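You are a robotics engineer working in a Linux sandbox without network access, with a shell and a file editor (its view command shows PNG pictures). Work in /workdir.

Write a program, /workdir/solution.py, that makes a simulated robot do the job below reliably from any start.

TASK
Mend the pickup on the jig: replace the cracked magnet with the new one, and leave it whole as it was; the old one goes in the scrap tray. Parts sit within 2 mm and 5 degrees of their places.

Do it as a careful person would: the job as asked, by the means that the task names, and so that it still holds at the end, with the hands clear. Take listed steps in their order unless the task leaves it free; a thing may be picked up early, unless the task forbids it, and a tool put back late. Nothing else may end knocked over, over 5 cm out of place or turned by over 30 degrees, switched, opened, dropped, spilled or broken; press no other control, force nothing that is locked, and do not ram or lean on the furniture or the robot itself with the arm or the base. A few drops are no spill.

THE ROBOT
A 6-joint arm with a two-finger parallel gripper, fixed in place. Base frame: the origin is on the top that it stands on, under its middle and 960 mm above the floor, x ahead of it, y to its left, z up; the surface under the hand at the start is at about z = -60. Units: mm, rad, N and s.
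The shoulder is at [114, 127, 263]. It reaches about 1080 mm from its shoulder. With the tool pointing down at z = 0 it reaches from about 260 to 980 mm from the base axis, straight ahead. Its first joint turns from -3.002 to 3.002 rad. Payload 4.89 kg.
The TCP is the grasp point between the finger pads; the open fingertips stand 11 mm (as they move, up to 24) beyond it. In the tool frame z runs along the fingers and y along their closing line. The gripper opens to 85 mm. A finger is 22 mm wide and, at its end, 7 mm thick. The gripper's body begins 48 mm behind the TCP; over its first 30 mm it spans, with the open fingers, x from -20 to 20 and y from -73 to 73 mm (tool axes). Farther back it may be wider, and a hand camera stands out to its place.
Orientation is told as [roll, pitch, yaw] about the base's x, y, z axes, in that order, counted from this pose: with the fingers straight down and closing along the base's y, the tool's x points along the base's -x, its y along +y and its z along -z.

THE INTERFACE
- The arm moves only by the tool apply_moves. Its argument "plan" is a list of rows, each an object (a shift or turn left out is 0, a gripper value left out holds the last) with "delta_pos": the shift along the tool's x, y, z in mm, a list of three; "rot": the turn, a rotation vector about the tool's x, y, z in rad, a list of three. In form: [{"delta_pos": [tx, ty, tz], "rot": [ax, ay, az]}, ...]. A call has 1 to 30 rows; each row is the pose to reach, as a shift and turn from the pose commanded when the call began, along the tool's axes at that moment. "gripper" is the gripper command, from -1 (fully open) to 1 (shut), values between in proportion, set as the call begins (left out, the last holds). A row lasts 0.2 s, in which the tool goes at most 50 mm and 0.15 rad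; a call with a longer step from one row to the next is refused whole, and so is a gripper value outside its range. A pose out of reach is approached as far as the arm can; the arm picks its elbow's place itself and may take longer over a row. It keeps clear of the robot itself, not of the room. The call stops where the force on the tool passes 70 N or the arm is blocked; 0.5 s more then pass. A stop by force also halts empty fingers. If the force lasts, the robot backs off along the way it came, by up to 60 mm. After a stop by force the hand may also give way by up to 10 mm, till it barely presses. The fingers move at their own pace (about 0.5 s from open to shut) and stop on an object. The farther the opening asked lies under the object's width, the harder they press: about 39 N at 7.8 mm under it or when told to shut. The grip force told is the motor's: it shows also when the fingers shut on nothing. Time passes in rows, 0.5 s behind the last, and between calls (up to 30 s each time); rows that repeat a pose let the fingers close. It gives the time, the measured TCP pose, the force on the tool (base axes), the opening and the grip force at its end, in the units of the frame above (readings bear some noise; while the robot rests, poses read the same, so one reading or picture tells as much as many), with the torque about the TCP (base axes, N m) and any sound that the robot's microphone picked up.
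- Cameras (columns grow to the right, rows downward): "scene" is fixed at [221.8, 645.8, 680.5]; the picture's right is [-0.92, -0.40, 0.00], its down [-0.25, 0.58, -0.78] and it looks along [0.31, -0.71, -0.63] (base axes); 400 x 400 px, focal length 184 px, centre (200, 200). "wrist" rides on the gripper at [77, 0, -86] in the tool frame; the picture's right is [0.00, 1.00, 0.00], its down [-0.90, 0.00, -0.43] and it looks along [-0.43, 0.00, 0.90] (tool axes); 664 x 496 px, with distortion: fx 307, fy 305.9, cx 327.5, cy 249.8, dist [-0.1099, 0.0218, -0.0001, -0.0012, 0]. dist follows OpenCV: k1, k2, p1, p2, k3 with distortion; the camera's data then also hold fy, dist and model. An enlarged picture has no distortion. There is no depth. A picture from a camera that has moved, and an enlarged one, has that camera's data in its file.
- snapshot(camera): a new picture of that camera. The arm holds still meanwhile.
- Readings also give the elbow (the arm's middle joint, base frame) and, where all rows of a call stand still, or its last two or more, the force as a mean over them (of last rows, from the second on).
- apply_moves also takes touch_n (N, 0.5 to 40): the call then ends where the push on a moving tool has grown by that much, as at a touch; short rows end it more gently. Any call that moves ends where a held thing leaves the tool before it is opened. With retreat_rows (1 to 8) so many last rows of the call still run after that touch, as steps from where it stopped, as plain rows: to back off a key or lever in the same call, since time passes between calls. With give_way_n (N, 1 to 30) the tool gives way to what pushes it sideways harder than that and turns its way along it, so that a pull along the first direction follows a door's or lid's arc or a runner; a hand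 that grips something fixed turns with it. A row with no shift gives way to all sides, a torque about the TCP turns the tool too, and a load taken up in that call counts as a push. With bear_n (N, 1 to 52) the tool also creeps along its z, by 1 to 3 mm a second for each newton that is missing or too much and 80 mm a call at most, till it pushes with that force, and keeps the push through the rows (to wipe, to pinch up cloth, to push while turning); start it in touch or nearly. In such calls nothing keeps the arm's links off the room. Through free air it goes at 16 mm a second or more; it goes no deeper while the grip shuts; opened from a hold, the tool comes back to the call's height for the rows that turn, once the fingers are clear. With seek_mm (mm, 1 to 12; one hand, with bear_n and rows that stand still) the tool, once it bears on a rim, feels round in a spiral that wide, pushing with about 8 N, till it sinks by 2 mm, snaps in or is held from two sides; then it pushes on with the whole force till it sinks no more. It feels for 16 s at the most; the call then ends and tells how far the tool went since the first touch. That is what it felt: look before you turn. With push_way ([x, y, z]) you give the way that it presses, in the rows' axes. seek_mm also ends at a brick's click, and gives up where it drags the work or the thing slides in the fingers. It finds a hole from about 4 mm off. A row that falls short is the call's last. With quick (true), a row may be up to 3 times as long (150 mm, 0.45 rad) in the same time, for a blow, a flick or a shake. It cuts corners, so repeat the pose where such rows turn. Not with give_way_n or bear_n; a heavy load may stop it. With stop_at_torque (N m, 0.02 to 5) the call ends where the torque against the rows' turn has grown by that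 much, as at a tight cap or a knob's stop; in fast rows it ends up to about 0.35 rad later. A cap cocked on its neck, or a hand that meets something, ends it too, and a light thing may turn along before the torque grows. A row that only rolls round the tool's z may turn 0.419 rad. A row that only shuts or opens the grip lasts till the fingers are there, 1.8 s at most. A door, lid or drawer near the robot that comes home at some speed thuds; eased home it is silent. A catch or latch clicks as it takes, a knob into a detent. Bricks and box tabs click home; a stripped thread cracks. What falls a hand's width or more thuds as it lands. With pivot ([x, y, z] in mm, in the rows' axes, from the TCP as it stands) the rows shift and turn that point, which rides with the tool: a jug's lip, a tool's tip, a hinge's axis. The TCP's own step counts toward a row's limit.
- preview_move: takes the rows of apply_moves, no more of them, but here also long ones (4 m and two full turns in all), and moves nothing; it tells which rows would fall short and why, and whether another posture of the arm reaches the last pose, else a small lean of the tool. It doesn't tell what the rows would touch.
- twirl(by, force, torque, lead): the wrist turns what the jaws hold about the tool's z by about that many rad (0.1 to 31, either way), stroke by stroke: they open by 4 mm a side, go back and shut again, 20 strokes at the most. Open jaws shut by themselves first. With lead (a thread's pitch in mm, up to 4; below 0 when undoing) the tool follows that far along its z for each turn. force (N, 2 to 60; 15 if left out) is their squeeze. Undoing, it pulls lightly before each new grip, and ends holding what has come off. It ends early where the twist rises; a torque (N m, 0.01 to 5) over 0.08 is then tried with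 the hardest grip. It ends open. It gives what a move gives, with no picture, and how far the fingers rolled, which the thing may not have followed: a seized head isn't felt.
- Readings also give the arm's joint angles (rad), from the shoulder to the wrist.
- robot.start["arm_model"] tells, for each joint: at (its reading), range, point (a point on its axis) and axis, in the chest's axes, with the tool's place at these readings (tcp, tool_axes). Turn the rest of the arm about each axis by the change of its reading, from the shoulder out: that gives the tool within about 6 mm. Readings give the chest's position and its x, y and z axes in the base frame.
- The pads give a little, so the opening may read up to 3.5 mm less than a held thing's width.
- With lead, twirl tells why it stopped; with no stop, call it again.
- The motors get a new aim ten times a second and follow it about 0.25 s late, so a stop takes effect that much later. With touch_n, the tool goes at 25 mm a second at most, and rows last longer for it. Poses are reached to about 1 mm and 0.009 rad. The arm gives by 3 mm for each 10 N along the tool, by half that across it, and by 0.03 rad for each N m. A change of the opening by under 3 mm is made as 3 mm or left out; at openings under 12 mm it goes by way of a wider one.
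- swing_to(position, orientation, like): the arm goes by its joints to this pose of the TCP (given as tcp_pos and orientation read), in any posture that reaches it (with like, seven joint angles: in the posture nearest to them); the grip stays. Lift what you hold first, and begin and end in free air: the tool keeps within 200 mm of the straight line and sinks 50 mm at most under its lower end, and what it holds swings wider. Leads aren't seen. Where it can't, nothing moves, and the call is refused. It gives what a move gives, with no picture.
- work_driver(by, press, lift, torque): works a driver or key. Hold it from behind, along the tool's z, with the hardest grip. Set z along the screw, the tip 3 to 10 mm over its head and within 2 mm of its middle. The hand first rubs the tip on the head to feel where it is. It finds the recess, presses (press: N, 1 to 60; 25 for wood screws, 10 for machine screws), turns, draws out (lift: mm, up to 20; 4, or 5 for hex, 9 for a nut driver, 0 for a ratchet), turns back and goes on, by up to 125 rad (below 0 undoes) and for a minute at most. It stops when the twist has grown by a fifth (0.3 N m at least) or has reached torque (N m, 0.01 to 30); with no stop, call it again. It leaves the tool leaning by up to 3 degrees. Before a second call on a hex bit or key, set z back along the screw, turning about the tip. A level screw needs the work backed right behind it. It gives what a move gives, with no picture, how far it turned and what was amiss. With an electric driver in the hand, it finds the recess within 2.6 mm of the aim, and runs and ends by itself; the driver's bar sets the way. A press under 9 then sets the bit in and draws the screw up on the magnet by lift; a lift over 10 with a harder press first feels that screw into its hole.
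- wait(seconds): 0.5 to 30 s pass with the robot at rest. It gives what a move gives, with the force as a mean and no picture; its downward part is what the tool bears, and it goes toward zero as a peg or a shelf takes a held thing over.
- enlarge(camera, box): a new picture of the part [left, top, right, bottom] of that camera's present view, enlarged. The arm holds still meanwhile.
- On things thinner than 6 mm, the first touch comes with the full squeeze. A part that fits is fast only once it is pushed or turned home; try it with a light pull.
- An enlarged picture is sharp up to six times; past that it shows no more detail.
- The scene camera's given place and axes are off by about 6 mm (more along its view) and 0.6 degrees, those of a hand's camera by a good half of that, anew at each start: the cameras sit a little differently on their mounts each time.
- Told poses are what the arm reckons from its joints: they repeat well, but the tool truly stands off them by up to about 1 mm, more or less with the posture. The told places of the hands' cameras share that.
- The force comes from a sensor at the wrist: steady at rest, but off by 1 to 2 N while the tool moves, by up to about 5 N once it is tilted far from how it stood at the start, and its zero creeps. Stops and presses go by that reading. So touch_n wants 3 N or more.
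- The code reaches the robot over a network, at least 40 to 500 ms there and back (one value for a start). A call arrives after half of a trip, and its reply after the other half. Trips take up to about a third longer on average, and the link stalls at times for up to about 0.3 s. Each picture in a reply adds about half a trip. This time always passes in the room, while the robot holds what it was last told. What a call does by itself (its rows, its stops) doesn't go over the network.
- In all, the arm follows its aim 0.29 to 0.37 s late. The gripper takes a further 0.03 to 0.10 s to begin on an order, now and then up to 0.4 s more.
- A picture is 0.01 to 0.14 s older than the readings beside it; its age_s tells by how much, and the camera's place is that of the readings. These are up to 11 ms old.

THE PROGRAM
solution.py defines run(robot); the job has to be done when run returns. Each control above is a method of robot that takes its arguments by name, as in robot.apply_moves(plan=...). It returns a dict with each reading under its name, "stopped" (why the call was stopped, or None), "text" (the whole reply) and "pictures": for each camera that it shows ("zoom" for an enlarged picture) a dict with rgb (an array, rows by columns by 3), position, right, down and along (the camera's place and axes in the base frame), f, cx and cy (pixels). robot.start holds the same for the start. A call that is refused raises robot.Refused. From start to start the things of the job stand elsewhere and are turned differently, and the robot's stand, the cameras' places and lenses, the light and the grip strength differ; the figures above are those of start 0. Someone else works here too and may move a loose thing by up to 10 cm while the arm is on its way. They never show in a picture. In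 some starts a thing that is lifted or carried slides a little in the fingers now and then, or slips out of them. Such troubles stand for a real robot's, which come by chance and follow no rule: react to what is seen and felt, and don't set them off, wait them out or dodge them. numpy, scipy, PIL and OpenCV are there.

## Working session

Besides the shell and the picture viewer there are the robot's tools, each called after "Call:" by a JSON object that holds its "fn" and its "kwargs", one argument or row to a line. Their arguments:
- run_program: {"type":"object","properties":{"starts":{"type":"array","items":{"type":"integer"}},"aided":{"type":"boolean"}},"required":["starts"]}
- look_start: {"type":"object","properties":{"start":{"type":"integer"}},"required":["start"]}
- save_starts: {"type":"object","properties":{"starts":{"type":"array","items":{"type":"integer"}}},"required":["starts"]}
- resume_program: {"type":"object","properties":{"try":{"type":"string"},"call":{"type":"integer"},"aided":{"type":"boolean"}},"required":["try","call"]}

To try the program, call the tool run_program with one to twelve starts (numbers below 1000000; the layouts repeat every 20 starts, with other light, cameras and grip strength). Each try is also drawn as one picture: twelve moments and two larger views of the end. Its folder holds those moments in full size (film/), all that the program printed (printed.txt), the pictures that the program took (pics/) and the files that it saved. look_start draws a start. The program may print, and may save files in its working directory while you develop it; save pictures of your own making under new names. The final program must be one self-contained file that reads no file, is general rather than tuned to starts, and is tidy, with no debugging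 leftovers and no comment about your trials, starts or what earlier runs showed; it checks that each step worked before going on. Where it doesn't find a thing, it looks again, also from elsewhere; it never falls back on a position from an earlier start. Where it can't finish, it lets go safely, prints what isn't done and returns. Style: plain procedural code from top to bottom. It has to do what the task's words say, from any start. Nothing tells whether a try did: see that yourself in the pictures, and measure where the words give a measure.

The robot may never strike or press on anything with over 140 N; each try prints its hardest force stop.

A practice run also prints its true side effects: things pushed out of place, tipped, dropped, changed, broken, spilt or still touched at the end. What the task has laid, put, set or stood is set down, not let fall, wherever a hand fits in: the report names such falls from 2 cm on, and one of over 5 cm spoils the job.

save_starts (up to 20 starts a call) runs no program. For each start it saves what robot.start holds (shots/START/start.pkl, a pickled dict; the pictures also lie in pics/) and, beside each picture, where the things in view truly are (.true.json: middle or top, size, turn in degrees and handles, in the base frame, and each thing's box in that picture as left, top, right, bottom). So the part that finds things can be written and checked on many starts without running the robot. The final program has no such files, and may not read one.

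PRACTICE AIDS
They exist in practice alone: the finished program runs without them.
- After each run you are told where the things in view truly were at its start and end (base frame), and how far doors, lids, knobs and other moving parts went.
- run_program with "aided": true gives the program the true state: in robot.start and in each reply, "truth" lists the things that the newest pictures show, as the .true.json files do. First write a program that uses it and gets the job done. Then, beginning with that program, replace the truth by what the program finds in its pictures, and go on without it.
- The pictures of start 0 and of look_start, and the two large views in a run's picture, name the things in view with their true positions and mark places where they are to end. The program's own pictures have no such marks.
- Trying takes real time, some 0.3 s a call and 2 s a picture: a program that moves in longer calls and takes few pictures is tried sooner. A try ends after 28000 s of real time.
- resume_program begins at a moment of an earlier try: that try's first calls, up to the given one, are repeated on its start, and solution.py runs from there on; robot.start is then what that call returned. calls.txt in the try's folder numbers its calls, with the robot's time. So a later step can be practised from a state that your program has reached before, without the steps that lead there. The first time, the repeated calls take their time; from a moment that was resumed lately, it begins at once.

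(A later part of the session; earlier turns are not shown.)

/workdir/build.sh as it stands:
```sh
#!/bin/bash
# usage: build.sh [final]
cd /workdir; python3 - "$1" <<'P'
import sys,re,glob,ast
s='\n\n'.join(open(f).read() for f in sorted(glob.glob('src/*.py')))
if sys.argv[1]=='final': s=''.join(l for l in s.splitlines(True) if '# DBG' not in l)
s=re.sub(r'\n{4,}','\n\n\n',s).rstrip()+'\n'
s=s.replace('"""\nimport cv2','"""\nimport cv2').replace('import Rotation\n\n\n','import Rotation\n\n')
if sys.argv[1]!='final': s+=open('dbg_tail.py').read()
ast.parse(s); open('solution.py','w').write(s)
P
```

```bash
cd /workdir && cat src/i_handle.py
```

```text
# ---------------------------------------------------------------- taking and setting down

def close_on(job, part, at, width):
    """Shut the fingers on a part at a known pose, and check that they hold it as they should."""
    opening = job["width"]
    job["places"][part["name"]] = at
    set_opening(job, max(0.0, width - 12.0))    # no farther: empty fingers would reach down into the bench
    if abs(job["width"] - width) > 2.5:
        set_opening(job, opening)
        raise Mishap(f"the fingers did not get hold of the {part['name']}")
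    job["held"] = {"part": part, "width": job["width"], "pose": inv(job["hand"]) @ at, "leeway": 6.5}


def take(job, part, at):
    """Grip a level part in its middle. Beside a thin one, the fingertips first feel for what it lies on."""
    grip, width = grip_on(part, part["by_ends"])
    opening = width + 11.0
    if apart(job["aim"], at) > 15.0:
        travel(job, raised(at @ grip, 50.0), opening)
    set_opening(job, opening)
    move(job, raised(at @ grip, part["size"][2] + 4.0))
    if part["tips"] < 1.0:
        over = feel_down(job, at[2, 3] + finger_reach(opening), 3.0)
        dbg("floor", over)  # DBG
        blocked = abs(over) > 2.0
        if not blocked:
            at = raised(at, over)
            move(job, at @ grip)
    else:
        blocked = move(job, at @ grip, 2.0, touch=5.0)
    if blocked:
        job["hindered"].add(part["name"])
        raise Mishap(f"the fingers do not get down beside the {part['name']}")
    close_on(job, part, at, width)


def lift(job):
    """Draw the held part straight up to the height at which it is carried."""
    shift(job, 9.0, 1.5)
    held = job["held"]
    shift(job, max(0.0, CARRY_HEIGHT - corner_heights(job, held["part"], job["hand"] @ held["pose"]).mean()), 8.0)


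def carry_over(job, place):
    """Carry the held part to over a place, higher after a bump; returns the hand's pose with the part at that place."""
    hand = place @ inv(job["held"]["pose"])
    for extra in (0.0, 12.0, 24.0):
        target = raised(hand, job["bench"] + CARRY_HEIGHT + extra - place[2, 3])
        back = (job["aim"] - target)[:2, 3] / max(apart(job["aim"], target), 1.0)
        if not move(job, target, 10.0, touch=10.0):
            move(job, target)
            return hand
        dbg("BUMP", job["force"])  # DBG
        move(job, pose(*(8.0 * back), 12.0) @ job["aim"], 3.0)
    raise Mishap(f"the {job['held']['part']['name']} bumps into something on its way")


def release(job):
    """Open the fingers a little, and draw them up clear of the part."""
    held, job["held"] = job["held"], None
    job["places"][held["part"]["name"]] = levelled(job["hand"] @ held["pose"])
    set_opening(job, held["width"] + 9.0)
    shift(job, held["part"]["size"][2] + 8.0, 6.0)


def set_down(job, place):
    """Set the held part down at a place, by touch. An early touch at a second place means that it has slid."""
    held, name = job["held"], job["held"]["part"]["name"]
    hand = carry_over(job, place)
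    over = feel_down(job, hand[2, 3] + max(0.0, place[2, 3] - lowest_fingertip(hand, job["width"])), 7.0)
    dbg("set down", name, np.round(six(place), 2), over)  # DBG
    if not -6.5 < over < held["leeway"]:
        held["leeway"] *= 3.0
        job["bad spots"].append(place)
        raise Mishap(f"the {name} does not come to rest where it should")
    release(job)
    job["places"][name] = place


def park(job):
    """Set the held part down on a free spot of the bench."""
    set_down(job, free_spot(job))


def slanted_grip(part, at, by_ends, aside):
    """The hand's pose and the width held, for a part that may lean: the pads lie flat on it, the hand stays upright."""
    grip, width = grip_on(part, by_ends)
    hand, tips = turned_for_wrist(at, by_ends) @ grip @ pose(aside), pose(z=-finger_reach(width))
    return hand @ tips @ pose(ry=np.arctan2(hand[2, 0], hand[2, 2])) @ inv(tips), width


def ways_to_grip(job, part, at, view):
    """The ways to take a loose part, as (how much hinders the fingers, by its ends, off its middle), best first."""
    camera, (length, breadth, height) = camera_of(job, view), part["size"]
    plan = plan_view(view, camera, levelled(at, at[2, 3] + 2.0), (60, 50), 0.5)
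    clutter = surfaces(plan)["not mat"]
    for other, place in others_on_bench(job, part):
        clutter[inside(plan, place, *other["size"][:2])] = 1.0
    for level in np.linspace(0.0, height, 4):    # the part itself hides the bench, the more the higher it stands
        gain = level / (camera[2, 3] - at[2, 3] - level)
        seen = pose(*(at - camera)[:2, 3] * gain) @ at
        clutter[inside(plan, seen, length * (1 + gain) + 4.0, breadth * (1 + gain) + 4.0)] = 0.0
    clutter *= 1.0 if at[2, 3] < job["bench"] + 18.0 else 0.2
    options = [(True, aside) for aside in (0.0, -7.0, 7.0)]
    options += [(False, aside) for aside in (0.0, -6.0, 6.0, -12.0, 12.0, -18.0, 18.0)]
    ways = []
    for by_ends, aside in options:
        hand, width = slanted_grip(part, at, by_ends, aside)
        advance = finger_reach(width) - finger_reach(width + 9.0)
        short = max(0.0, job["bench"] - lowest_fingertip(hand @ pose(z=-advance), width + 9.0))
        tips = levelled(hand @ pose(z=-finger_reach(width)))
        in_the_way = clutter[inside(plan, tips, 26.0, width + 28.0)].sum() * plan["cell"] ** 2 / 600.0
        cost = in_the_way + short / (height - part["tips"]) + abs(aside) / 300
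        ways.append((cost + 0.05 * (by_ends != part["by_ends"]), by_ends, aside))
    return sorted(ways)


def grip_depth(part, at, hand, width):
    """How far, on average, the pad that reaches less far would cover the face of a part."""
    size = np.array(part["size"])
    depths = []
    for side in (-0.5, 0.5):
        tips = carry(inv(at) @ hand, [(x, side * width, -finger_reach(width)) for x in np.linspace(-11, 11, 23)])
        tips = tips[(np.abs(tips[:, :2]) < size[:2] / 2 + 2.5).all(1)]
        depths.append(np.clip(size[2] - tips[:, 2], 0.0, size[2]).sum() / max(len(tips), size[1] * 0.8, 1.0))
    return min(depths)


def take_awkward(job, part, at, ways):
    """Grip a part that leans on something or lies close to it; tell whether the fingers got down far enough."""
    for _, by_ends, aside in ways:
        hand, width = slanted_grip(part, at, by_ends, aside)
        advance = finger_reach(width) - finger_reach(width + 9.0)
        ready = hand @ pose(z=part["size"][2] + 12.0)
        travel(job, raised(ready, 25.0), width + 9.0)
        if not move(job, ready, 5.0, touch=4.0):
            move(job, hand @ pose(z=-advance - 1.0), 1.0, touch=3.5)
            move(job, job["aim"] @ pose(z=advance + 0.3))
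        depth = grip_depth(part, at, job["hand"], width)
        dbg("awkward", by_ends, aside, depth)  # DBG
        if depth > 0.5 * (part["size"][2] - part["tips"]) + 0.4:
            close_on(job, part, turned_for_wrist(at, by_ends), width)
            return True
        move(job, job["aim"] @ pose(z=part["size"][2] + 12.0), 5.0)
    return False


def roll_over(job, form, at):
    """Roll a part that lies along the jig onto its next face: take it by its ends, tilt it and let it settle."""
    length, width, height = form["size"]
    lean, roll = 0.4, max(1.25, np.arctan2(width, height) + 0.3)
    at = pose(*at[:3, 3], rz=wrap(yaw_of(at)))
    past_middle = min(4.0, (height / 2 - 0.4 - 11.0 * np.sin(lean)) / np.cos(lean))
    hand = at @ pose(z=height / 2, rz=-SIDEWAYS) @ pose(ry=-lean) @ pose(z=finger_reach(length) - past_middle)
    travel(job, hand @ pose(z=35.0), length + 9.0)
    if move(job, hand, 2.0, touch=4.0) and job["hand"][2, 3] > hand[2, 3] + 1.0:
        raise Mishap(f"the fingers do not get down beside the {form['name']}")
    close_on(job, form, at, length)
    middle = (width * np.sin(roll) + height * np.cos(roll)) / 2
    hand = at @ pose(z=middle, rx=-roll) @ pose(z=-height / 2) @ inv(job["held"]["pose"])
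    hand = raised(hand, max(0.0, job["bench"] - lowest_fingertip(hand, length)))
    shift(job, width / 2 + 8.0, 3.0)
    move(job, raised(hand, 12.0))
    feel_down(job, hand[2, 3], 5.0)
    dbg("rolled", form["name"], job["hand"][2, 3] - hand[2, 3])  # DBG
    release(job)
    move(job, raised(levelled(job["aim"]), 50.0))


def clear_round(job, part, at):
    """Move the other loose parts away that lie close to a part."""
    for other, place in others_on_bench(job, part):
        if apart(place, at) < 70.0:
            form, other_at, view = find_loose(job, other)
            if take_awkward(job, form, other_at, ways_to_grip(job, form, other_at, view)):
                lift(job)
                park(job)


def lay_out(job, part):
    """Find a loose part and see to it that it lies upright on the bench with room for the fingers; returns its pose."""
    spot = None    # where it has been parked in its present form
    for _ in range(8):
        form, at, view = find_loose(job, part)
        ways = ways_to_grip(job, form, at, view)
        dbg("ways", [(round(float(a), 2), b, c) for a, b, c in ways[:4]])  # DBG
        roomy = any(way[0] < 0.03 and way[1:] == (form["by_ends"], 0.0) for way in ways)
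        as_parked = spot is not None and apart(at, spot) < 15.0
        if lies_flat(job, form, at) and form is part and (as_parked or roomy and part["name"] not in job["hindered"]):
            job["hindered"].discard(part["name"])
            return at
        if lies_flat(job, form, at) and as_parked:
            roll_over(job, form, at)
            spot = None
        elif take_awkward(job, form, at, ways):
            lift(job)
            park(job)
            spot = job["places"][part["name"]]
        else:
            clear_round(job, part, at)
            raise Mishap(f"the fingers find no room beside the {part['name']}")
    raise Mishap(f"the {part['name']} does not lie upright")


# ---------------------------------------------------------------- putting parts into the pickup

def fetch_over(job, part, seat):
    """Take a loose part and bring it over its seat, with pictures of how it sits in the fingers before and after."""
    take(job, part, lay_out(job, part))
    held = job["held"]
    guess = job["hand"] @ held["pose"]
    view = close_up(job, middle_of(part, guess), 105.0)
    slack = (3.0, 3.0, 1e-3, 1e-5, 1e-5, 0.05) if part["by_ends"] else (5.0, 1.0, 1e-3, 1e-5, 1e-5, 0.02)
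    at, first_share = fit_pose(job, part["edges"], [view], guess, slack, FROM_AFAR[1:])
    dbg("held", part["name"], np.round(six(inv(guess) @ at), 3), round(first_share, 2))  # DBG
    keep("held", job, view, part["name"], at)  # DBG
    before_camera = inv(camera_of(job, view)) @ at
    held["pose"] = inv(job["hand"]) @ at
    lift(job)
    carry_over(job, seat)
    view = close_up(job, middle_of(part, job["hand"] @ held["pose"]), 105.0)
    guess = camera_of(job, view) @ before_camera
    at, share = fit_pose(job, part["edges"], [view], guess, (0.05, 0.05, 4.0, 1e-3, 1e-3, 1e-3), FROM_AFAR[1:])
    dbg("over seat", np.round(six(inv(guess) @ at), 3), round(share, 2), np.round(six(inv(seat) @ at), 3))  # DBG
    keep("held", job, view, part["name"], at)  # DBG
    sunk = max(0.0, guess[2, 3] - at[2, 3])
    held["pose"] = inv(job["hand"]) @ raised(guess, -sunk)
    if share < 0.45 * first_share or sunk > 0.55 * (part["size"][2] - part["tips"]):
        raise Mishap(f"the {part['name']} has slid in the fingers")


def slide_in(job, direction):
    """Slide a part that has caught to and fro under light pressure; tell whether it dropped in."""
    start, level = job["aim"], job["hand"][2, 3]
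    for reach in (0.9, -0.9, 1.8, -1.8, 2.7, -2.7, 3.6, -3.6):
        move(job, pose(*(reach * direction)) @ raised(start, -1.5), 1.0)
        dropped = job["hand"][2, 3] < level - 0.6
        if dropped or abs(job["force"] @ direction) > 9.0:
            dbg("slid in", reach, dropped, job["force"])  # DBG
            move(job, pose(*((job["hand"] - job["aim"])[:3, 3] @ direction * direction)) @ job["aim"])
            return dropped
    move(job, start, 1.0)
    return False


def hop_in(job, lowest):
    """Try places round a part that has caught, without dragging it, until the hand gets down to `lowest`."""
    start = raised(job["aim"], 2.0)
    rings = [(radius, 2 * np.pi * (k / count + 0.25)) for radius, count in ((0.8, 4), (1.5, 8), (2.3, 12))
             for k in range(count)]
    for radius, angle in rings:
        go_to_height(job, start[2, 3], 2.0)
        move(job, pose(radius * np.cos(angle), radius * np.sin(angle)) @ start)
        if not go_to_height(job, lowest - 2.5, 1.0, touch=4.5) or job["hand"][2, 3] < lowest:
            dbg("hopped in", radius, round(angle, 2))  # DBG
            return True
        dbg("hop", radius, round(angle, 2), round(job["hand"][2, 3] - lowest, 2))  # DBG
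    return False


def lower_into(job, seat):
    """Lower the held part into its seat by touch; where it catches, feel round for the way on."""
    part = job["held"]["part"]
    hand = seat @ inv(job["held"]["pose"])
    home, deepest = hand[2, 3], hand[2, 3] - 6.0
    move(job, raised(hand, job["aim"][2, 3] - home))
    go_to_height(job, home + part["rim"] + 3.0, 3.0, touch=4.0)
    for _ in range(6):
        go_to_height(job, deepest, 1.0, touch=4.5)
        height = job["hand"][2, 3] - home
        dbg("lower", round(height, 2), np.round(six(inv(seat) @ job["hand"] @ job["held"]["pose"]), 3))  # DBG
        lowest, way = next((catch for catch in part["catches"] if height > catch[0]), (None, None))
        if way is None or height > part["rim"] + 3.0:
            break
        if not (hop_in(job, home + lowest) if way == "round" else slide_in(job, seat[:3, int(way == "across")])):
            break
    if job["hand"][2, 3] - home > part["catches"][0][0]:
        raise Mishap(f"the {part['name']} does not go into its seat")
    go_to_height(job, deepest, 1.0, touch=11.0)
    dbg("pushed", round(job["hand"][2, 3] - home, 2))  # DBG


def feel_top(job, part, at):
    """How much higher than in its seat a part's top stands, felt with the shut fingers from close over it."""
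    set_opening(job, 0.0)
    heights = []
    for along in part["probes"]:
        turn = SIDEWAYS if part["by_ends"] else 0.0
        top = at @ pose(along, 0.0, part["size"][2] + finger_reach(0.0), rz=turn)
        move(job, raised(top, 6.0))
        heights.append(feel_down(job, top[2, 3], 4.0))
        shift(job, 6.0, 3.0)
    dbg("top", part["name"], np.round(heights, 2))  # DBG
    return max(heights)


def is_seated(job, part):
    """Whether a part is seen in its seat, and felt to be down in it."""
    at = measure_seated(job, part, job["seats"][part["name"]])
    return at is not None and -2.0 < feel_top(job, part, at) < part["proud"]


def install(job, part, seat):
    """Put a loose part into its seat."""
    job["tried"].add(part["name"])
    fetch_over(job, part, seat)
    lower_into(job, seat)
    release(job)
    if not is_seated(job, part):
        raise Mishap(f"the {part['name']} does not sit as it should")
```

```bash
cd /workdir && cat src/j_steps.py; cat lg.sh; cat runs/029_start30301/printed.txt | head -80
```

```text
# ---------------------------------------------------------------- the steps of the job

def find_pickup(job):
    calibrate(job, find_jig(job))


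def find_spare_and_tray(job):
    """Make sure of the new magnet and the tray before anything is taken apart."""
    map_bench(job)
    find_loose(job, NEW_MAGNET)
    find_tray(job)


def take_off(job, part, guess):
    """Lift a part off the pickup, note its seat and park it. If it has slipped before, it may lie elsewhere."""
    name = part["name"]
    map_bench(job)
    at = measure_seated(job, part, job["seats"].get(name, guess))
    if at is not None:
        job["seats"].setdefault(name, at)
        take(job, part, at)
        lift(job)
        park(job)
    elif name in job["seats"]:
        lay_out(job, part)
    else:
        raise Mishap(f"the {name} is not in the pickup")


def take_cover_off(job):
    take_off(job, COVER, job["jig"] @ pose(z=PLATE_TOP))


def take_coil_off(job, coil):
    """The brightness of the coils' tops tells which row of pins each of them sits on."""
    if "rows" not in job:
        rows = [job["jig"] @ pose(0.0, y, SPACER_TOP) for y in (-COIL_ROW, COIL_ROW)]
        view = view_over_grip(job, coil, job["jig"] @ pose(z=SPACER_TOP), True, 32.0)
        light = [np.nanmedian(patch_tones(view, camera_of(job, view), row, 11.0, np.arange(-20, 21), (-5, 5))[0])
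                 for row in rows]
        job["rows"] = {BLACK_COIL["name"]: rows[np.argmin(light)], CREAM_COIL["name"]: rows[np.argmax(light)]}
    take_off(job, coil, job["rows"][coil["name"]])


def find_slot(job):
    """Measure the magnet's seat between the spacers."""
    view = view_over_grip(job, NEW_MAGNET, job["jig"] @ pose(z=PLATE_TOP), False, 32.0)
    jig, share = fit_pose(job, SPACER_EDGES, [view], job["jig"], ON_THE_LEVEL, FROM_NEAR)
    dbg("spacers", np.round(six(inv(job["jig"]) @ jig), 3), share)  # DBG
    if share < 0.5:
        raise Mishap("the spacers are not in sight")
    job["seats"][NEW_MAGNET["name"]] = jig @ pose(z=PLATE_TOP)


def lies_in_tray(job):
    """Whether the cracked magnet is seen down in the tray."""
    tray = find_tray(job)
    sureness, form, at, _ = measure_loose(job, OLD_MAGNET, tray)
    return (sureness > LIKELY and corner_heights(job, form, at).max() < 18.0
            and (np.abs((inv(tray) @ at)[:2, 3]) < TRAY_SIZE / 2 - 4.0).all())


def scrap_old_magnet(job):
    """Put the cracked magnet in the tray, from its seat or from where it has slipped to, unless it is there."""
    touched = OLD_MAGNET["name"] in job["places"]
    if touched and lies_in_tray(job):
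        return
    map_bench(job)
    tray = find_tray(job)
    take(job, OLD_MAGNET, lay_out(job, OLD_MAGNET) if touched else job["seats"][NEW_MAGNET["name"]])
    lift(job)
    set_down(job, tray @ pose(z=TRAY_FLOOR))
    if not lies_in_tray(job):
        raise Mishap("the cracked magnet does not lie in the tray")


def put_in(job, part, earlier=None):
    """Put a part into its seat. A failed attempt may have left it there, or have upset the part put in before it."""
    again = part["name"] in job["tried"]
    if again and is_seated(job, part):
        return
    map_bench(job)
    if again and earlier:
        lay_out(job, part)
        put_in(job, earlier)
    install(job, part, job["seats"][part["name"]])


def gather_coils(job):
    """Ease the coils together on their pins so that the cover fits; returns the cover's seat, centred on them."""
    seat, coils = job["seats"][COVER["name"]], (BLACK_COIL, CREAM_COIL)
    opening, together = 48.0, 2 * COIL_ROW + BLACK_COIL["size"][1]
    hand = levelled(seat, job["bench"] + COIL_TOP - 5.0 + finger_reach(opening))
    travel(job, raised(hand, 14.0), opening)
    if not move(job, hand, 2.0, touch=5.0):
        set_opening(job, together)
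        dbg("gathered", job["width"], job["force"])  # DBG
        set_opening(job, opening)
    view = view_over_grip(job, COVER, seat, False, 32.0)
    offsets = []
    for coil in coils:
        at, share = fit_pose(job, POLE_EDGES, [view], job["seats"][coil["name"]], ON_THE_LEVEL, FROM_NEAR)
        dbg("coil", np.round(six(inv(seat) @ at), 3), round(share, 2))  # DBG
        if share < 0.5 or apart(at, job["seats"][coil["name"]]) > 3.2:
            put_in(job, coil)
            raise Mishap(f"the {coil['name']} was not seen in its seat")
        offsets.append((inv(seat) @ at)[1, 3])
    return seat @ pose(y=np.clip(np.mean(offsets), -0.6, 0.6))


def put_cover_on(job):
    """Lower the cover over the coils, and press on its top until it clicks and stands as high as at first."""
    seat = job["seats"][COVER["name"]]
    if COVER["name"] not in job["tried"] or not is_seated(job, COVER):
        map_bench(job)
        if COVER["name"] in job["tried"]:
            lay_out(job, COVER)
        install(job, COVER, gather_coils(job))
    for force in (28.0, 38.0):
        shift(job, -25.0, 1.0, touch=force)
        snapped = job["snapped"]
        dbg("press", snapped, job["force"])  # DBG
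        shift(job, 6.0, 3.0)
        if feel_top(job, COVER, seat) < (0.9 if snapped else 0.5):
            return
    take(job, COVER, seat)
    raise Mishap("the cover does not click on")


def let_go(job):
    """After a mishap, set down whatever is still held and draw the hand up."""
    for attempt in range(5):
        try:
            if job["held"] and attempt < 3:
                lift(job)
                park(job)
            elif job["held"]:
                shift(job, -CARRY_HEIGHT - 10.0, 2.0, touch=4.0)
                release(job)
            set_opening(job, max(job["width"], 12.0))
            go_to_height(job, max(job["aim"][2, 3], job["bench"] + CLEAR_HEIGHT), 10.0)
            return
        except (Mishap, job["robot"].Refused) as mishap:
            print(f"While letting go: {mishap}.")


def run(robot):
    job = {"robot": robot, "held": None, "bench": BENCH_GUESS, "mount": np.eye(4), "places": {}, "seats": {},
           "tried": set(), "hindered": set(), "bad spots": [], "lens": as_view(robot.start["pictures"]["wrist"])}
    note(job, robot.start)
    job["aim"], job["camera"] = job["hand"], inv(job["hand"]) @ job["lens"]["told"]
    steps = [("find the pickup", find_pickup, ()),
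             ("find the new magnet and the tray", find_spare_and_tray, ()),
             ("take the cover off", take_cover_off, ()),
             ("take the cream coil off", take_coil_off, (CREAM_COIL,)),
             ("take the black coil off", take_coil_off, (BLACK_COIL,)),
             ("measure the magnet's seat", find_slot, ()),
             ("put the cracked magnet in the scrap tray", scrap_old_magnet, ()),
             ("put the new magnet in", put_in, (NEW_MAGNET,)),
             ("put the black coil back", put_in, (BLACK_COIL, NEW_MAGNET)),
             ("put the cream coil back", put_in, (CREAM_COIL, BLACK_COIL)),
             ("click the cover on", put_cover_on, ()),
             ("see that the cracked magnet is still in the tray", scrap_old_magnet, ())]
    for number, (label, step, arguments) in enumerate(steps):
        for _ in range(6):
            try:
                dbg("=====", label)  # DBG
                step(job, *arguments)
                break
            except (Mishap, robot.Refused) as mishap:
                print(f"Trying to {label}: {mishap}.")
                dbg("!!!!!", mishap)  # DBG
                let_go(job)
        else:
            print("Not done: " + "; ".join(left[0] for left in steps[number:]) + ".")
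            return
    travel(job, raised(levelled(job["jig"]), 220.0))
    print("Done: the new magnet is in the closed pickup and the cracked one is in the scrap tray.")
grep -v '^  move' runs/$1/log.txt | sed -e 's/array//g; s/  */ /g; s/[()]//g' | grep -v '^loose.* \(0.0 False\|0\.[0-4][0-9]* \[\)' | sed -E 's/(\.[0-9]{2})[0-9]+/\1/g; s/^ways \[([^,]*,[^,]*,[^,]*),.*/ways \1/' | cut -c1-150
Trying to put the new magnet in: the fingers did not get hold of the new magnet.
Done: the new magnet is in the closed pickup and the cracked one is in the scrap tray.
```

```bash
cd /workdir && for r in 30301 30303 30304 30306 30307; do echo "== $r"; bash lg.sh 029_start$r | grep -B7 -A7 '!!!!!' ; done; ls runs/029_start30301
```

```text
== 30301
loose cracked magnet 57.0, 12.0, 5.0 0.94 [369.92 98.65 -54.22 0.07 -0. -0.09]
 True 0.93 [369.91, 98.30, -54.88, -0.02, 0.00, -0.09], [5. , 4.7, 4.9, 4.6]
===== put the new magnet in
loose new magnet 57.0, 12.0, 5.0 1.0 [698.8 256.36 -60.46 0.1 -0.12 -0.71]
 True 0.7 [698.40, 255.66, -59.41, -0.02, 0.01, -0.71], [ 0.7, 0.3, 0.2, -0.1]
ways 0.0, False, 0.0
floor 0.17
!!!!! the fingers did not get hold of the new magnet
===== put the new magnet in
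seated new magnet [-1.75 0.75 0. 0. -0. -0.00] 0.42
loose new magnet 57.0, 12.0, 5.0 0.98 [638.09 251.8 -59.45 0.01 -0.04 -0.39]
 True 0.92 [637.92, 252.81, -58.03 , -0.00, 0.00, -0.39], [1.9, 1.8, 1.5, 1.4]
ways 0.0, False, 0.0
floor 0.07
held new magnet [ 0.61 1.20 -0. -0. -0. 0.00] 0.65
== 30303
pushed -0.43
seated new magnet [ 0.79 0.37 -0. 0. 0. -0.00] 0.85
top new magnet [0. 0.]
===== put the black coil back
loose black coil 64.8, 17.7, 11.0 1.0 [660.55 190.44 -60.75 0. 0.01 -0. ]
 True 1.0 [660.65, 190.51, -60.41, 0.01 , -0. , -0.00], [-0.2, -0. , -0.2, -0. ]
ways 0.0, True, 0.0
!!!!! the fingers did not get hold of the black coil
===== put the black coil back
seated black coil [-0.31 1.02 0. -0. -0. 0.00] 0.26
loose black coil 64.8, 17.7, 11.0 0.66 [741.17 217.01 -56.63 -0.02 0.06 -0.02]
 True 1.0 [743.60, 217.98, -60.32, 0.01, -0.00, -0.02], [-0.4, -0.2, 0.1, 0.4]
ways 0.06, True, 0.0
awkward True 0.0 9.71
set down black coil [692.1 105.52 -60.3 0. 0. -0. ] -7.10e-15
== 30304
loose cracked magnet 57.0, 12.0, 5.0 0.96 [417.58 133.34 -54.36 -0.01 -0.02 -0.31]
 True 0.93 [417.37, 132.97, -54.69, -0.04, 0.01, -0.30], [5.7, 5.1, 5.3, 4.7]
===== put the new magnet in
loose new magnet 57.0, 12.0, 5.0 1.0 [811.38 186.5 -57.78 -0.01 -0.18 -1.24]
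 True 0.93 [811.09, 186.74, -56.53, -0.02, -0.12, -1.24], [0. , 0.7, 6.1, 6.7]
ways 0.0, False, 0.0
awkward False 0.0 4.51
!!!!! the fingers did not get hold of the new magnet
===== put the new magnet in
seated new magnet [-1.62 -0.60 0. 0. -0. 0.01] 0.41
seek new magnet [1.0, [714.8, 219.2, -1.3], 0.83, [693.6, 88. , -0.1], 0.81, [728.6, 71.7, -0. ]]
loose new magnet 57.0, 12.0, 5.0 1.0 [716.31 218.65 -59.09 -0.09 -0.11 -1.31]
 True 0.74 [716.41, 219.08, -59.91, 0.03, -0.03, -1.31], [-0.4, 0.1, -0.1, 0.4]
loose new magnet 57.0, 5.0, 12.0 0.7 [658.65 191.51 -38.48 1.38 0.14 -0.16]
ways 0.0, False, 0.0
== 30306
pushed 0.18
seated black coil [ 0.56 0.50 -0. -0. -0. 0.00] 1.0
top black coil [0.]
===== put the cream coil back
loose cream coil 64.8, 17.7, 11.0 0.87 [546.11 278.16 -59.51 0.04 -0.01 -0. ]
 True 0.92 [545.85, 278.10, -59.23, 0.02 , 0.01, -0.01], [0.9, 1.2, 0.1, 0.4]
ways 0.0, True, 0.0
!!!!! the fingers did not get hold of the cream coil
===== put the cream coil back
seated cream coil [0.41 0.15 0. 0. 0. 0.00] 0.2
loose cream coil 64.8, 17.7, 11.0 0.72 [493.26 325.78 -58.06 -0.08 -0.01 -0.06]
 True 0.81 [492.51, 326.76, -59.97, -0.03, 0.00, -0.05], [ 0.3, -0.2, 0.1, -0.5]
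ways 0.06, True, 7.0
awkward True 7.0 9.49
set down cream coil [605.45 264.82 -59.9 0. 0. -0. ] 0.0
== 30307
===== click the cover on
gathered 36.3 [0.3 0.6 0.6]
coil [ 0.12 8.78 4.8 -0. 0. 0.00] 1.0
coil [ 0.39 -9.40 4.8 0. 0. 0.00] 1.0
loose cover 70.0, 40.0, 18.0 1.0 [507.16 184.94 -59.69 0.01 -0.02 -0.01]
 True 1.0 [507.12, 184.62, -60.75, -0.00, -0.00, -0.00], [-0.4, -0.6, -0.3, -0.5]
ways 0.0, False, 0.0
!!!!! the fingers did not get hold of the cover
===== click the cover on
seated cover [-1.08 -1.50 0. -0. -0. -0.00] 0.31
seek cover [1.0, [488.9, 123.1, -0.1], 0.84, [601.4, 175.6, -0. ], 0.81, [556.4, 258.1, -0. ]]
loose cover 70.0, 40.0, 18.0 1.0 [489.68 121.19 -59.81 0. -0.05 -0.09]
 True 0.99 [489.03, 121.35 , -60.08, 0.00, 0.00, -0.09], [ 0.4, 0.6, -0.1, 0. ]
ways 0.01, False, 0.0
gathered 36.3 [0. 0.3 0.4]
calls.txt
film
film.png
k001_map.pkl
k002_wide.pkl
k003_above.pkl
k004_loose.pkl
k005_loose.pkl
k006_loose.pkl
k007_map.pkl
k008_seated.pkl
k009_map.pkl
k010_seated.pkl
k011_map.pkl
k012_seated.pkl
k013_map.pkl
k014_above.pkl
k015_loose.pkl
k016_loose.pkl
k017_loose.pkl
k018_map.pkl
k019_above.pkl
k020_loose.pkl
k021_loose.pkl
k022_loose.pkl
k023_seated.pkl
k024_map.pkl
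k025_above.pkl
k026_loose.pkl
k027_loose.pkl
k028_loose.pkl
k029_held.pkl
k030_held.pkl
k031_seated.pkl
k032_map.pkl
k033_above.pkl
k034_loose.pkl
k035_loose.pkl
k036_loose.pkl
k037_held.pkl
k038_held.pkl
k039_seated.pkl
k040_map.pkl
k041_above.pkl
k042_loose.pkl
k043_loose.pkl
k044_loose.pkl
k045_held.pkl
k046_held.pkl
k047_seated.pkl
k048_map.pkl
k049_above.pkl
k050_loose.pkl
k051_loose.pkl
k052_loose.pkl
k053_held.pkl
k054_held.pkl
k055_seated.pkl
k056_above.pkl
k057_loose.pkl
k058_loose.pkl
k059_loose.pkl
log.txt
pics
printed.txt
solution.py
```

```bash
cd /workdir && cat src/a_head.py src/b_const.py src/g_move.py
```

```text
"""Replace the cracked magnet of the humbucker pickup on the jig.

The cover and the two coils are lifted off and parked on the bench, the cracked magnet goes in the scrap
tray, the new one goes between the spacers, and the coils and the cover are put back. All places come
from edge models fitted to pictures of the hand camera; touch tells whether a part has gone home.
Poses are 4 x 4 matrices in the base frame, in mm. A part's frame lies in the middle of its underside,
with x along its length.
"""
import cv2
import numpy as np
from scipy.spatial.transform import Rotation

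BENCH_GUESS = -60.0                          # height of the bench, until it has been felt
TOOL_AXES = np.diag([-1.0, 1.0, -1.0, 1.0])  # from the hand's frame (z up with the fingers down) to the tool's
FINGER_LINE = 0.14                           # the open fingers begin this far down the hand camera's view
WIDE_OPEN = 85.0
CLEAR_HEIGHT = 85.0                          # of the empty hand over the bench, on its way
CARRY_HEIGHT = 43.0                          # of a carried part's underside over the bench
FAR_MISS = np.array([3.0, 3.0, 3.0, 0.03, 0.03, 0.03])   # more than the arm's own scatter round its aim
SIDEWAYS = -np.pi / 2                        # the hand's yaw in which the picture's long side lies along x


class Mishap(Exception):
    """A step went wrong; it may be tried again."""

# ---------------------------------------------------------------- moving the hand

def euler_pose(values):
    matrix = pose(*values[:3])
    matrix[:3, :3] = Rotation.from_euler("xyz", values[3:]).as_matrix()
    return matrix


def euler_values(matrix):
    return np.r_[matrix[:3, 3], Rotation.from_matrix(matrix[:3, :3]).as_euler("xyz")]


def note(job, reading):
    """Keep a reading, and notice when the part in the hand has gone."""
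    job["hand"] = euler_pose(np.r_[reading["tcp_pos"], reading["orientation"]])
    job["width"] = reading["grip_width"]
    job["force"] = np.array(reading["force"], float)
    job["snapped"] = any(line.startswith("heard") and "snap" in line for line in reading["text"].splitlines())
    held = job["held"]
    if held and (job["width"] < held["width"] - 4.0 or "left the tool" in (reading["stopped"] or "")):
        job["held"] = None
        job["places"][held["part"]["name"]] = levelled(job["hand"] @ held["pose"], job["bench"])
        raise Mishap(f"the {held['part']['name']} left the fingers")


def move(job, target, step=40.0, touch=None):
    """Go straight to a pose in rows of `step` mm. With `touch` (N), stop at a touch and tell whether one came."""
    to_rest = step > 4.0 and not touch
    for _ in range(8):
        start = euler_values(job["aim"])
        change = euler_values(target) - start
        count = max(1, int(np.ceil(max(np.linalg.norm(change[:3]) / step, np.linalg.norm(change[3:]) / 0.12))))
        aims = [start + change * k / count for k in range(1, min(count, 22) + 1)]
        rows = [six(TOOL_AXES @ inv(job["aim"]) @ euler_pose(aim) @ TOOL_AXES) for aim in aims]
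        plan = [{"delta_pos": row[:3].tolist(), "rot": row[3:].tolist()} for row in rows]
        if to_rest:
            plan += plan[-1:] * 4    # the arm lags, and has to stand still for a picture
        reading = job["robot"].apply_moves(plan=plan, **({"touch_n": touch} if touch else {}))
        dbg("  move", np.round(euler_values(target), 3), "->", reading["tcp_pos"], reading["orientation"], reading["force"], reading["grip_width"], reading["stopped"] and reading["stopped"][:60], reading["time"], [l for l in reading["text"].splitlines() if l.startswith("heard")])  # DBG
        reached = np.r_[reading["tcp_pos"], reading["orientation"]]
        if reading["stopped"]:       # the robot's aim stays on the line, as far along it as the hand has come
            aims[-1] = start + change * ((reached - start)[:3] @ change[:3]) / max(change[:3] @ change[:3], 1e-6)
        if to_rest:                  # the hand scatters round the robot's aim, so a reading corrects it only in part
            miss = reached - aims[-1]
            aims[-1] += miss * (1.0 if reading["stopped"] or np.abs(miss / FAR_MISS).max() > 1.0 else 0.3)
        job["aim"] = euler_pose(aims[-1])
        note(job, reading)
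        if reading["stopped"]:
            if touch:
                return True
            raise Mishap(f"the arm stopped short: {reading['stopped']}")
        if count == len(aims):
            return False
    raise Mishap("the arm does not get where it should")


def shift(job, height, step=40.0, touch=None):
    """Go straight up or down."""
    return move(job, raised(job["aim"], height), step, touch)


def go_to_height(job, z, step=40.0, touch=None):
    return shift(job, z - job["aim"][2, 3], step, touch)


def set_opening(job, width):
    if abs(job["width"] - width) > 1.5:
        still = [{"delta_pos": [0.0, 0.0, 0.0], "rot": [0.0, 0.0, 0.0]}]
        note(job, job["robot"].apply_moves(plan=still, gripper=float(1 - 2 * width / WIDE_OPEN)))


def travel(job, target, opening=WIDE_OPEN):
    """Take the empty hand to a pose, up and over whatever stands on the bench."""
    height = max(job["bench"] + CLEAR_HEIGHT, min(target[2, 3], job["aim"][2, 3]))
    if job["aim"][2, 3] < height - 8.0:
        go_to_height(job, height)
    set_opening(job, opening)
    if target[2, 3] < height - 8.0:
        move(job, raised(target, height - target[2, 3]))
    move(job, target)


def finger_reach(width):
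    """How far the fingertips stand beyond the TCP at an opening."""
    return np.interp(width, [0, 12, 18, 30, 42, 55, 70, 85], [24.0, 24.4, 24.2, 23.3, 22.2, 19.9, 16.2, 11.0])


def lowest_fingertip(hand, width):
    """The height of the lowest corner of the fingertips."""
    corners = [(x, side * (width / 2 + 7.0), -finger_reach(width)) for x in (-11.0, 11.0) for side in (-1, 1)]
    return carry(hand, corners)[:, 2].min()


def feel_down(job, expected, beyond):
    """Go down to a touch, slowly near the height of the hand at which it is expected.

    Tells how far over that height the touch came, which is minus `beyond` if none came. An early touch is tried twice.
    """
    if job["aim"][2, 3] < expected + 6.0 or not go_to_height(job, expected + 5.0, 4.0, touch=4.0):
        if not go_to_height(job, expected - beyond, 1.0, touch=4.0):
            return -beyond
    if job["hand"][2, 3] > expected + 2.0:
        shift(job, 2.0, 1.0)
        if not go_to_height(job, expected - beyond, 1.0, touch=4.5):
            return -beyond
    return job["hand"][2, 3] - expected


# ---------------------------------------------------------------- looking

def camera_of(job, view):
    return view["told"] @ job["mount"]


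def viewpoint(job, point, yaw, distance, lean=0.325, aim=0.12):
    """The pose from which the camera sees a point `aim` rad above its axis, clear of the fingers.

    With the usual lean of the hand, the camera is then straight over the point.
    """
    hand = euler_pose([0.0, 0.0, 0.0, 0.0, lean, yaw])
    hand[:3, 3] = point - carry(hand @ job["camera"], distance * np.array([0.0, -np.sin(aim), np.cos(aim)]))
    return hand


def close_up(job, point, span):
    """An enlarged picture, about `span` mm wide, round a point."""
    pixel, depth = project(job["lens"], job["hand"] @ job["camera"], np.asarray(point, float))
    size = np.array(job["lens"]["rgb"].shape[1::-1])
    half = np.clip(span / 2 * job["lens"]["f"][0] / depth, size[0] / 12, size[0] / 2 - 4) * size / size[0]
    middle = np.clip(pixel, half, size - half)
    reading = job["robot"].enlarge(camera="wrist", box=[int(v) for v in np.r_[middle - half, middle + half]])
    return as_view(reading["pictures"]["zoom"])


def overview(job, x, y, height=370.0):
    """A wide picture from over a point of the bench."""
    x, y = np.array([x, y]) * np.clip(np.hypot(x, y), 380.0, 830.0) / np.hypot(x, y)
    travel(job, viewpoint(job, np.array([x, y, job["bench"]]), SIDEWAYS, height, lean=0.15, aim=0.29))
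    return as_view(job["robot"].snapshot(camera="wrist")["pictures"]["wrist"])


def overviews_round(job, place):
    """Wide pictures from over a place and then from round it, each with the point that it looks at."""
    for dx, dy in ((0, 0), (0, -110), (0, 110), (-150, -30), (150, -30)):
        x, y = place[0, 3] + dx, place[1, 3] + dy
        yield overview(job, x, y), x, y


def fit_pose(job, edges, views, guess, slack, reaches):
    """The pose near `guess` at which a model fits some pictures, and the share of its edges found in the worst."""
    def stage(values, index):
        return camera_of(job, views[index]), guess @ pose(*values)

    values, shares = fit_edges(edges, views, stage, slack, reaches)
    return guess @ pose(*values), shares.min()
```

```bash
cd /workdir && ./build.sh final && wc -l solution.py && grep -n -i 'dbg\|keep(\|truth\|open(\|pickle\|start [0-9]\|trial\|earlier run' solution.py; awk 'length>120{print FILENAME": "FNR": "length}' solution.py; python3 -m pyflakes solution.py 2>&1 | head; python3 - <<'P'
import ast,re
s=open('solution.py').read(); t=ast.parse(s)
names=[n.name for n in t.body if isinstance(n,(ast.FunctionDef,ast.ClassDef))]
for n in t.body:
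    if isinstance(n,ast.Assign):
        for x in n.targets:
            names+= [y.id for y in ast.walk(x) if isinstance(y,ast.Name)]
print([n for n in names if len(re.findall(r'\b'+n+r'\b',s))<2])
for f in t.body:
    if isinstance(f,ast.FunctionDef):
        st={x.id for x in ast.walk(f) if isinstance(x,ast.Name) and isinstance(x.ctx,ast.Store)}|{a.arg for a in f.args.args}
        ld={x.id for x in ast.walk(f) if isinstance(x,ast.Name) and isinstance(x.ctx,ast.Load)}
        if st-ld-{'_'}: print(f.name, st-ld)
P
```

```text
1308 solution.py
181:        def gaps(trial):
182:            return np.concatenate([edge_gaps(view, *stage(trial, i), found[i]) for i, view in enumerate(views)])
python3.13: No module named pyflakes
['run']
```

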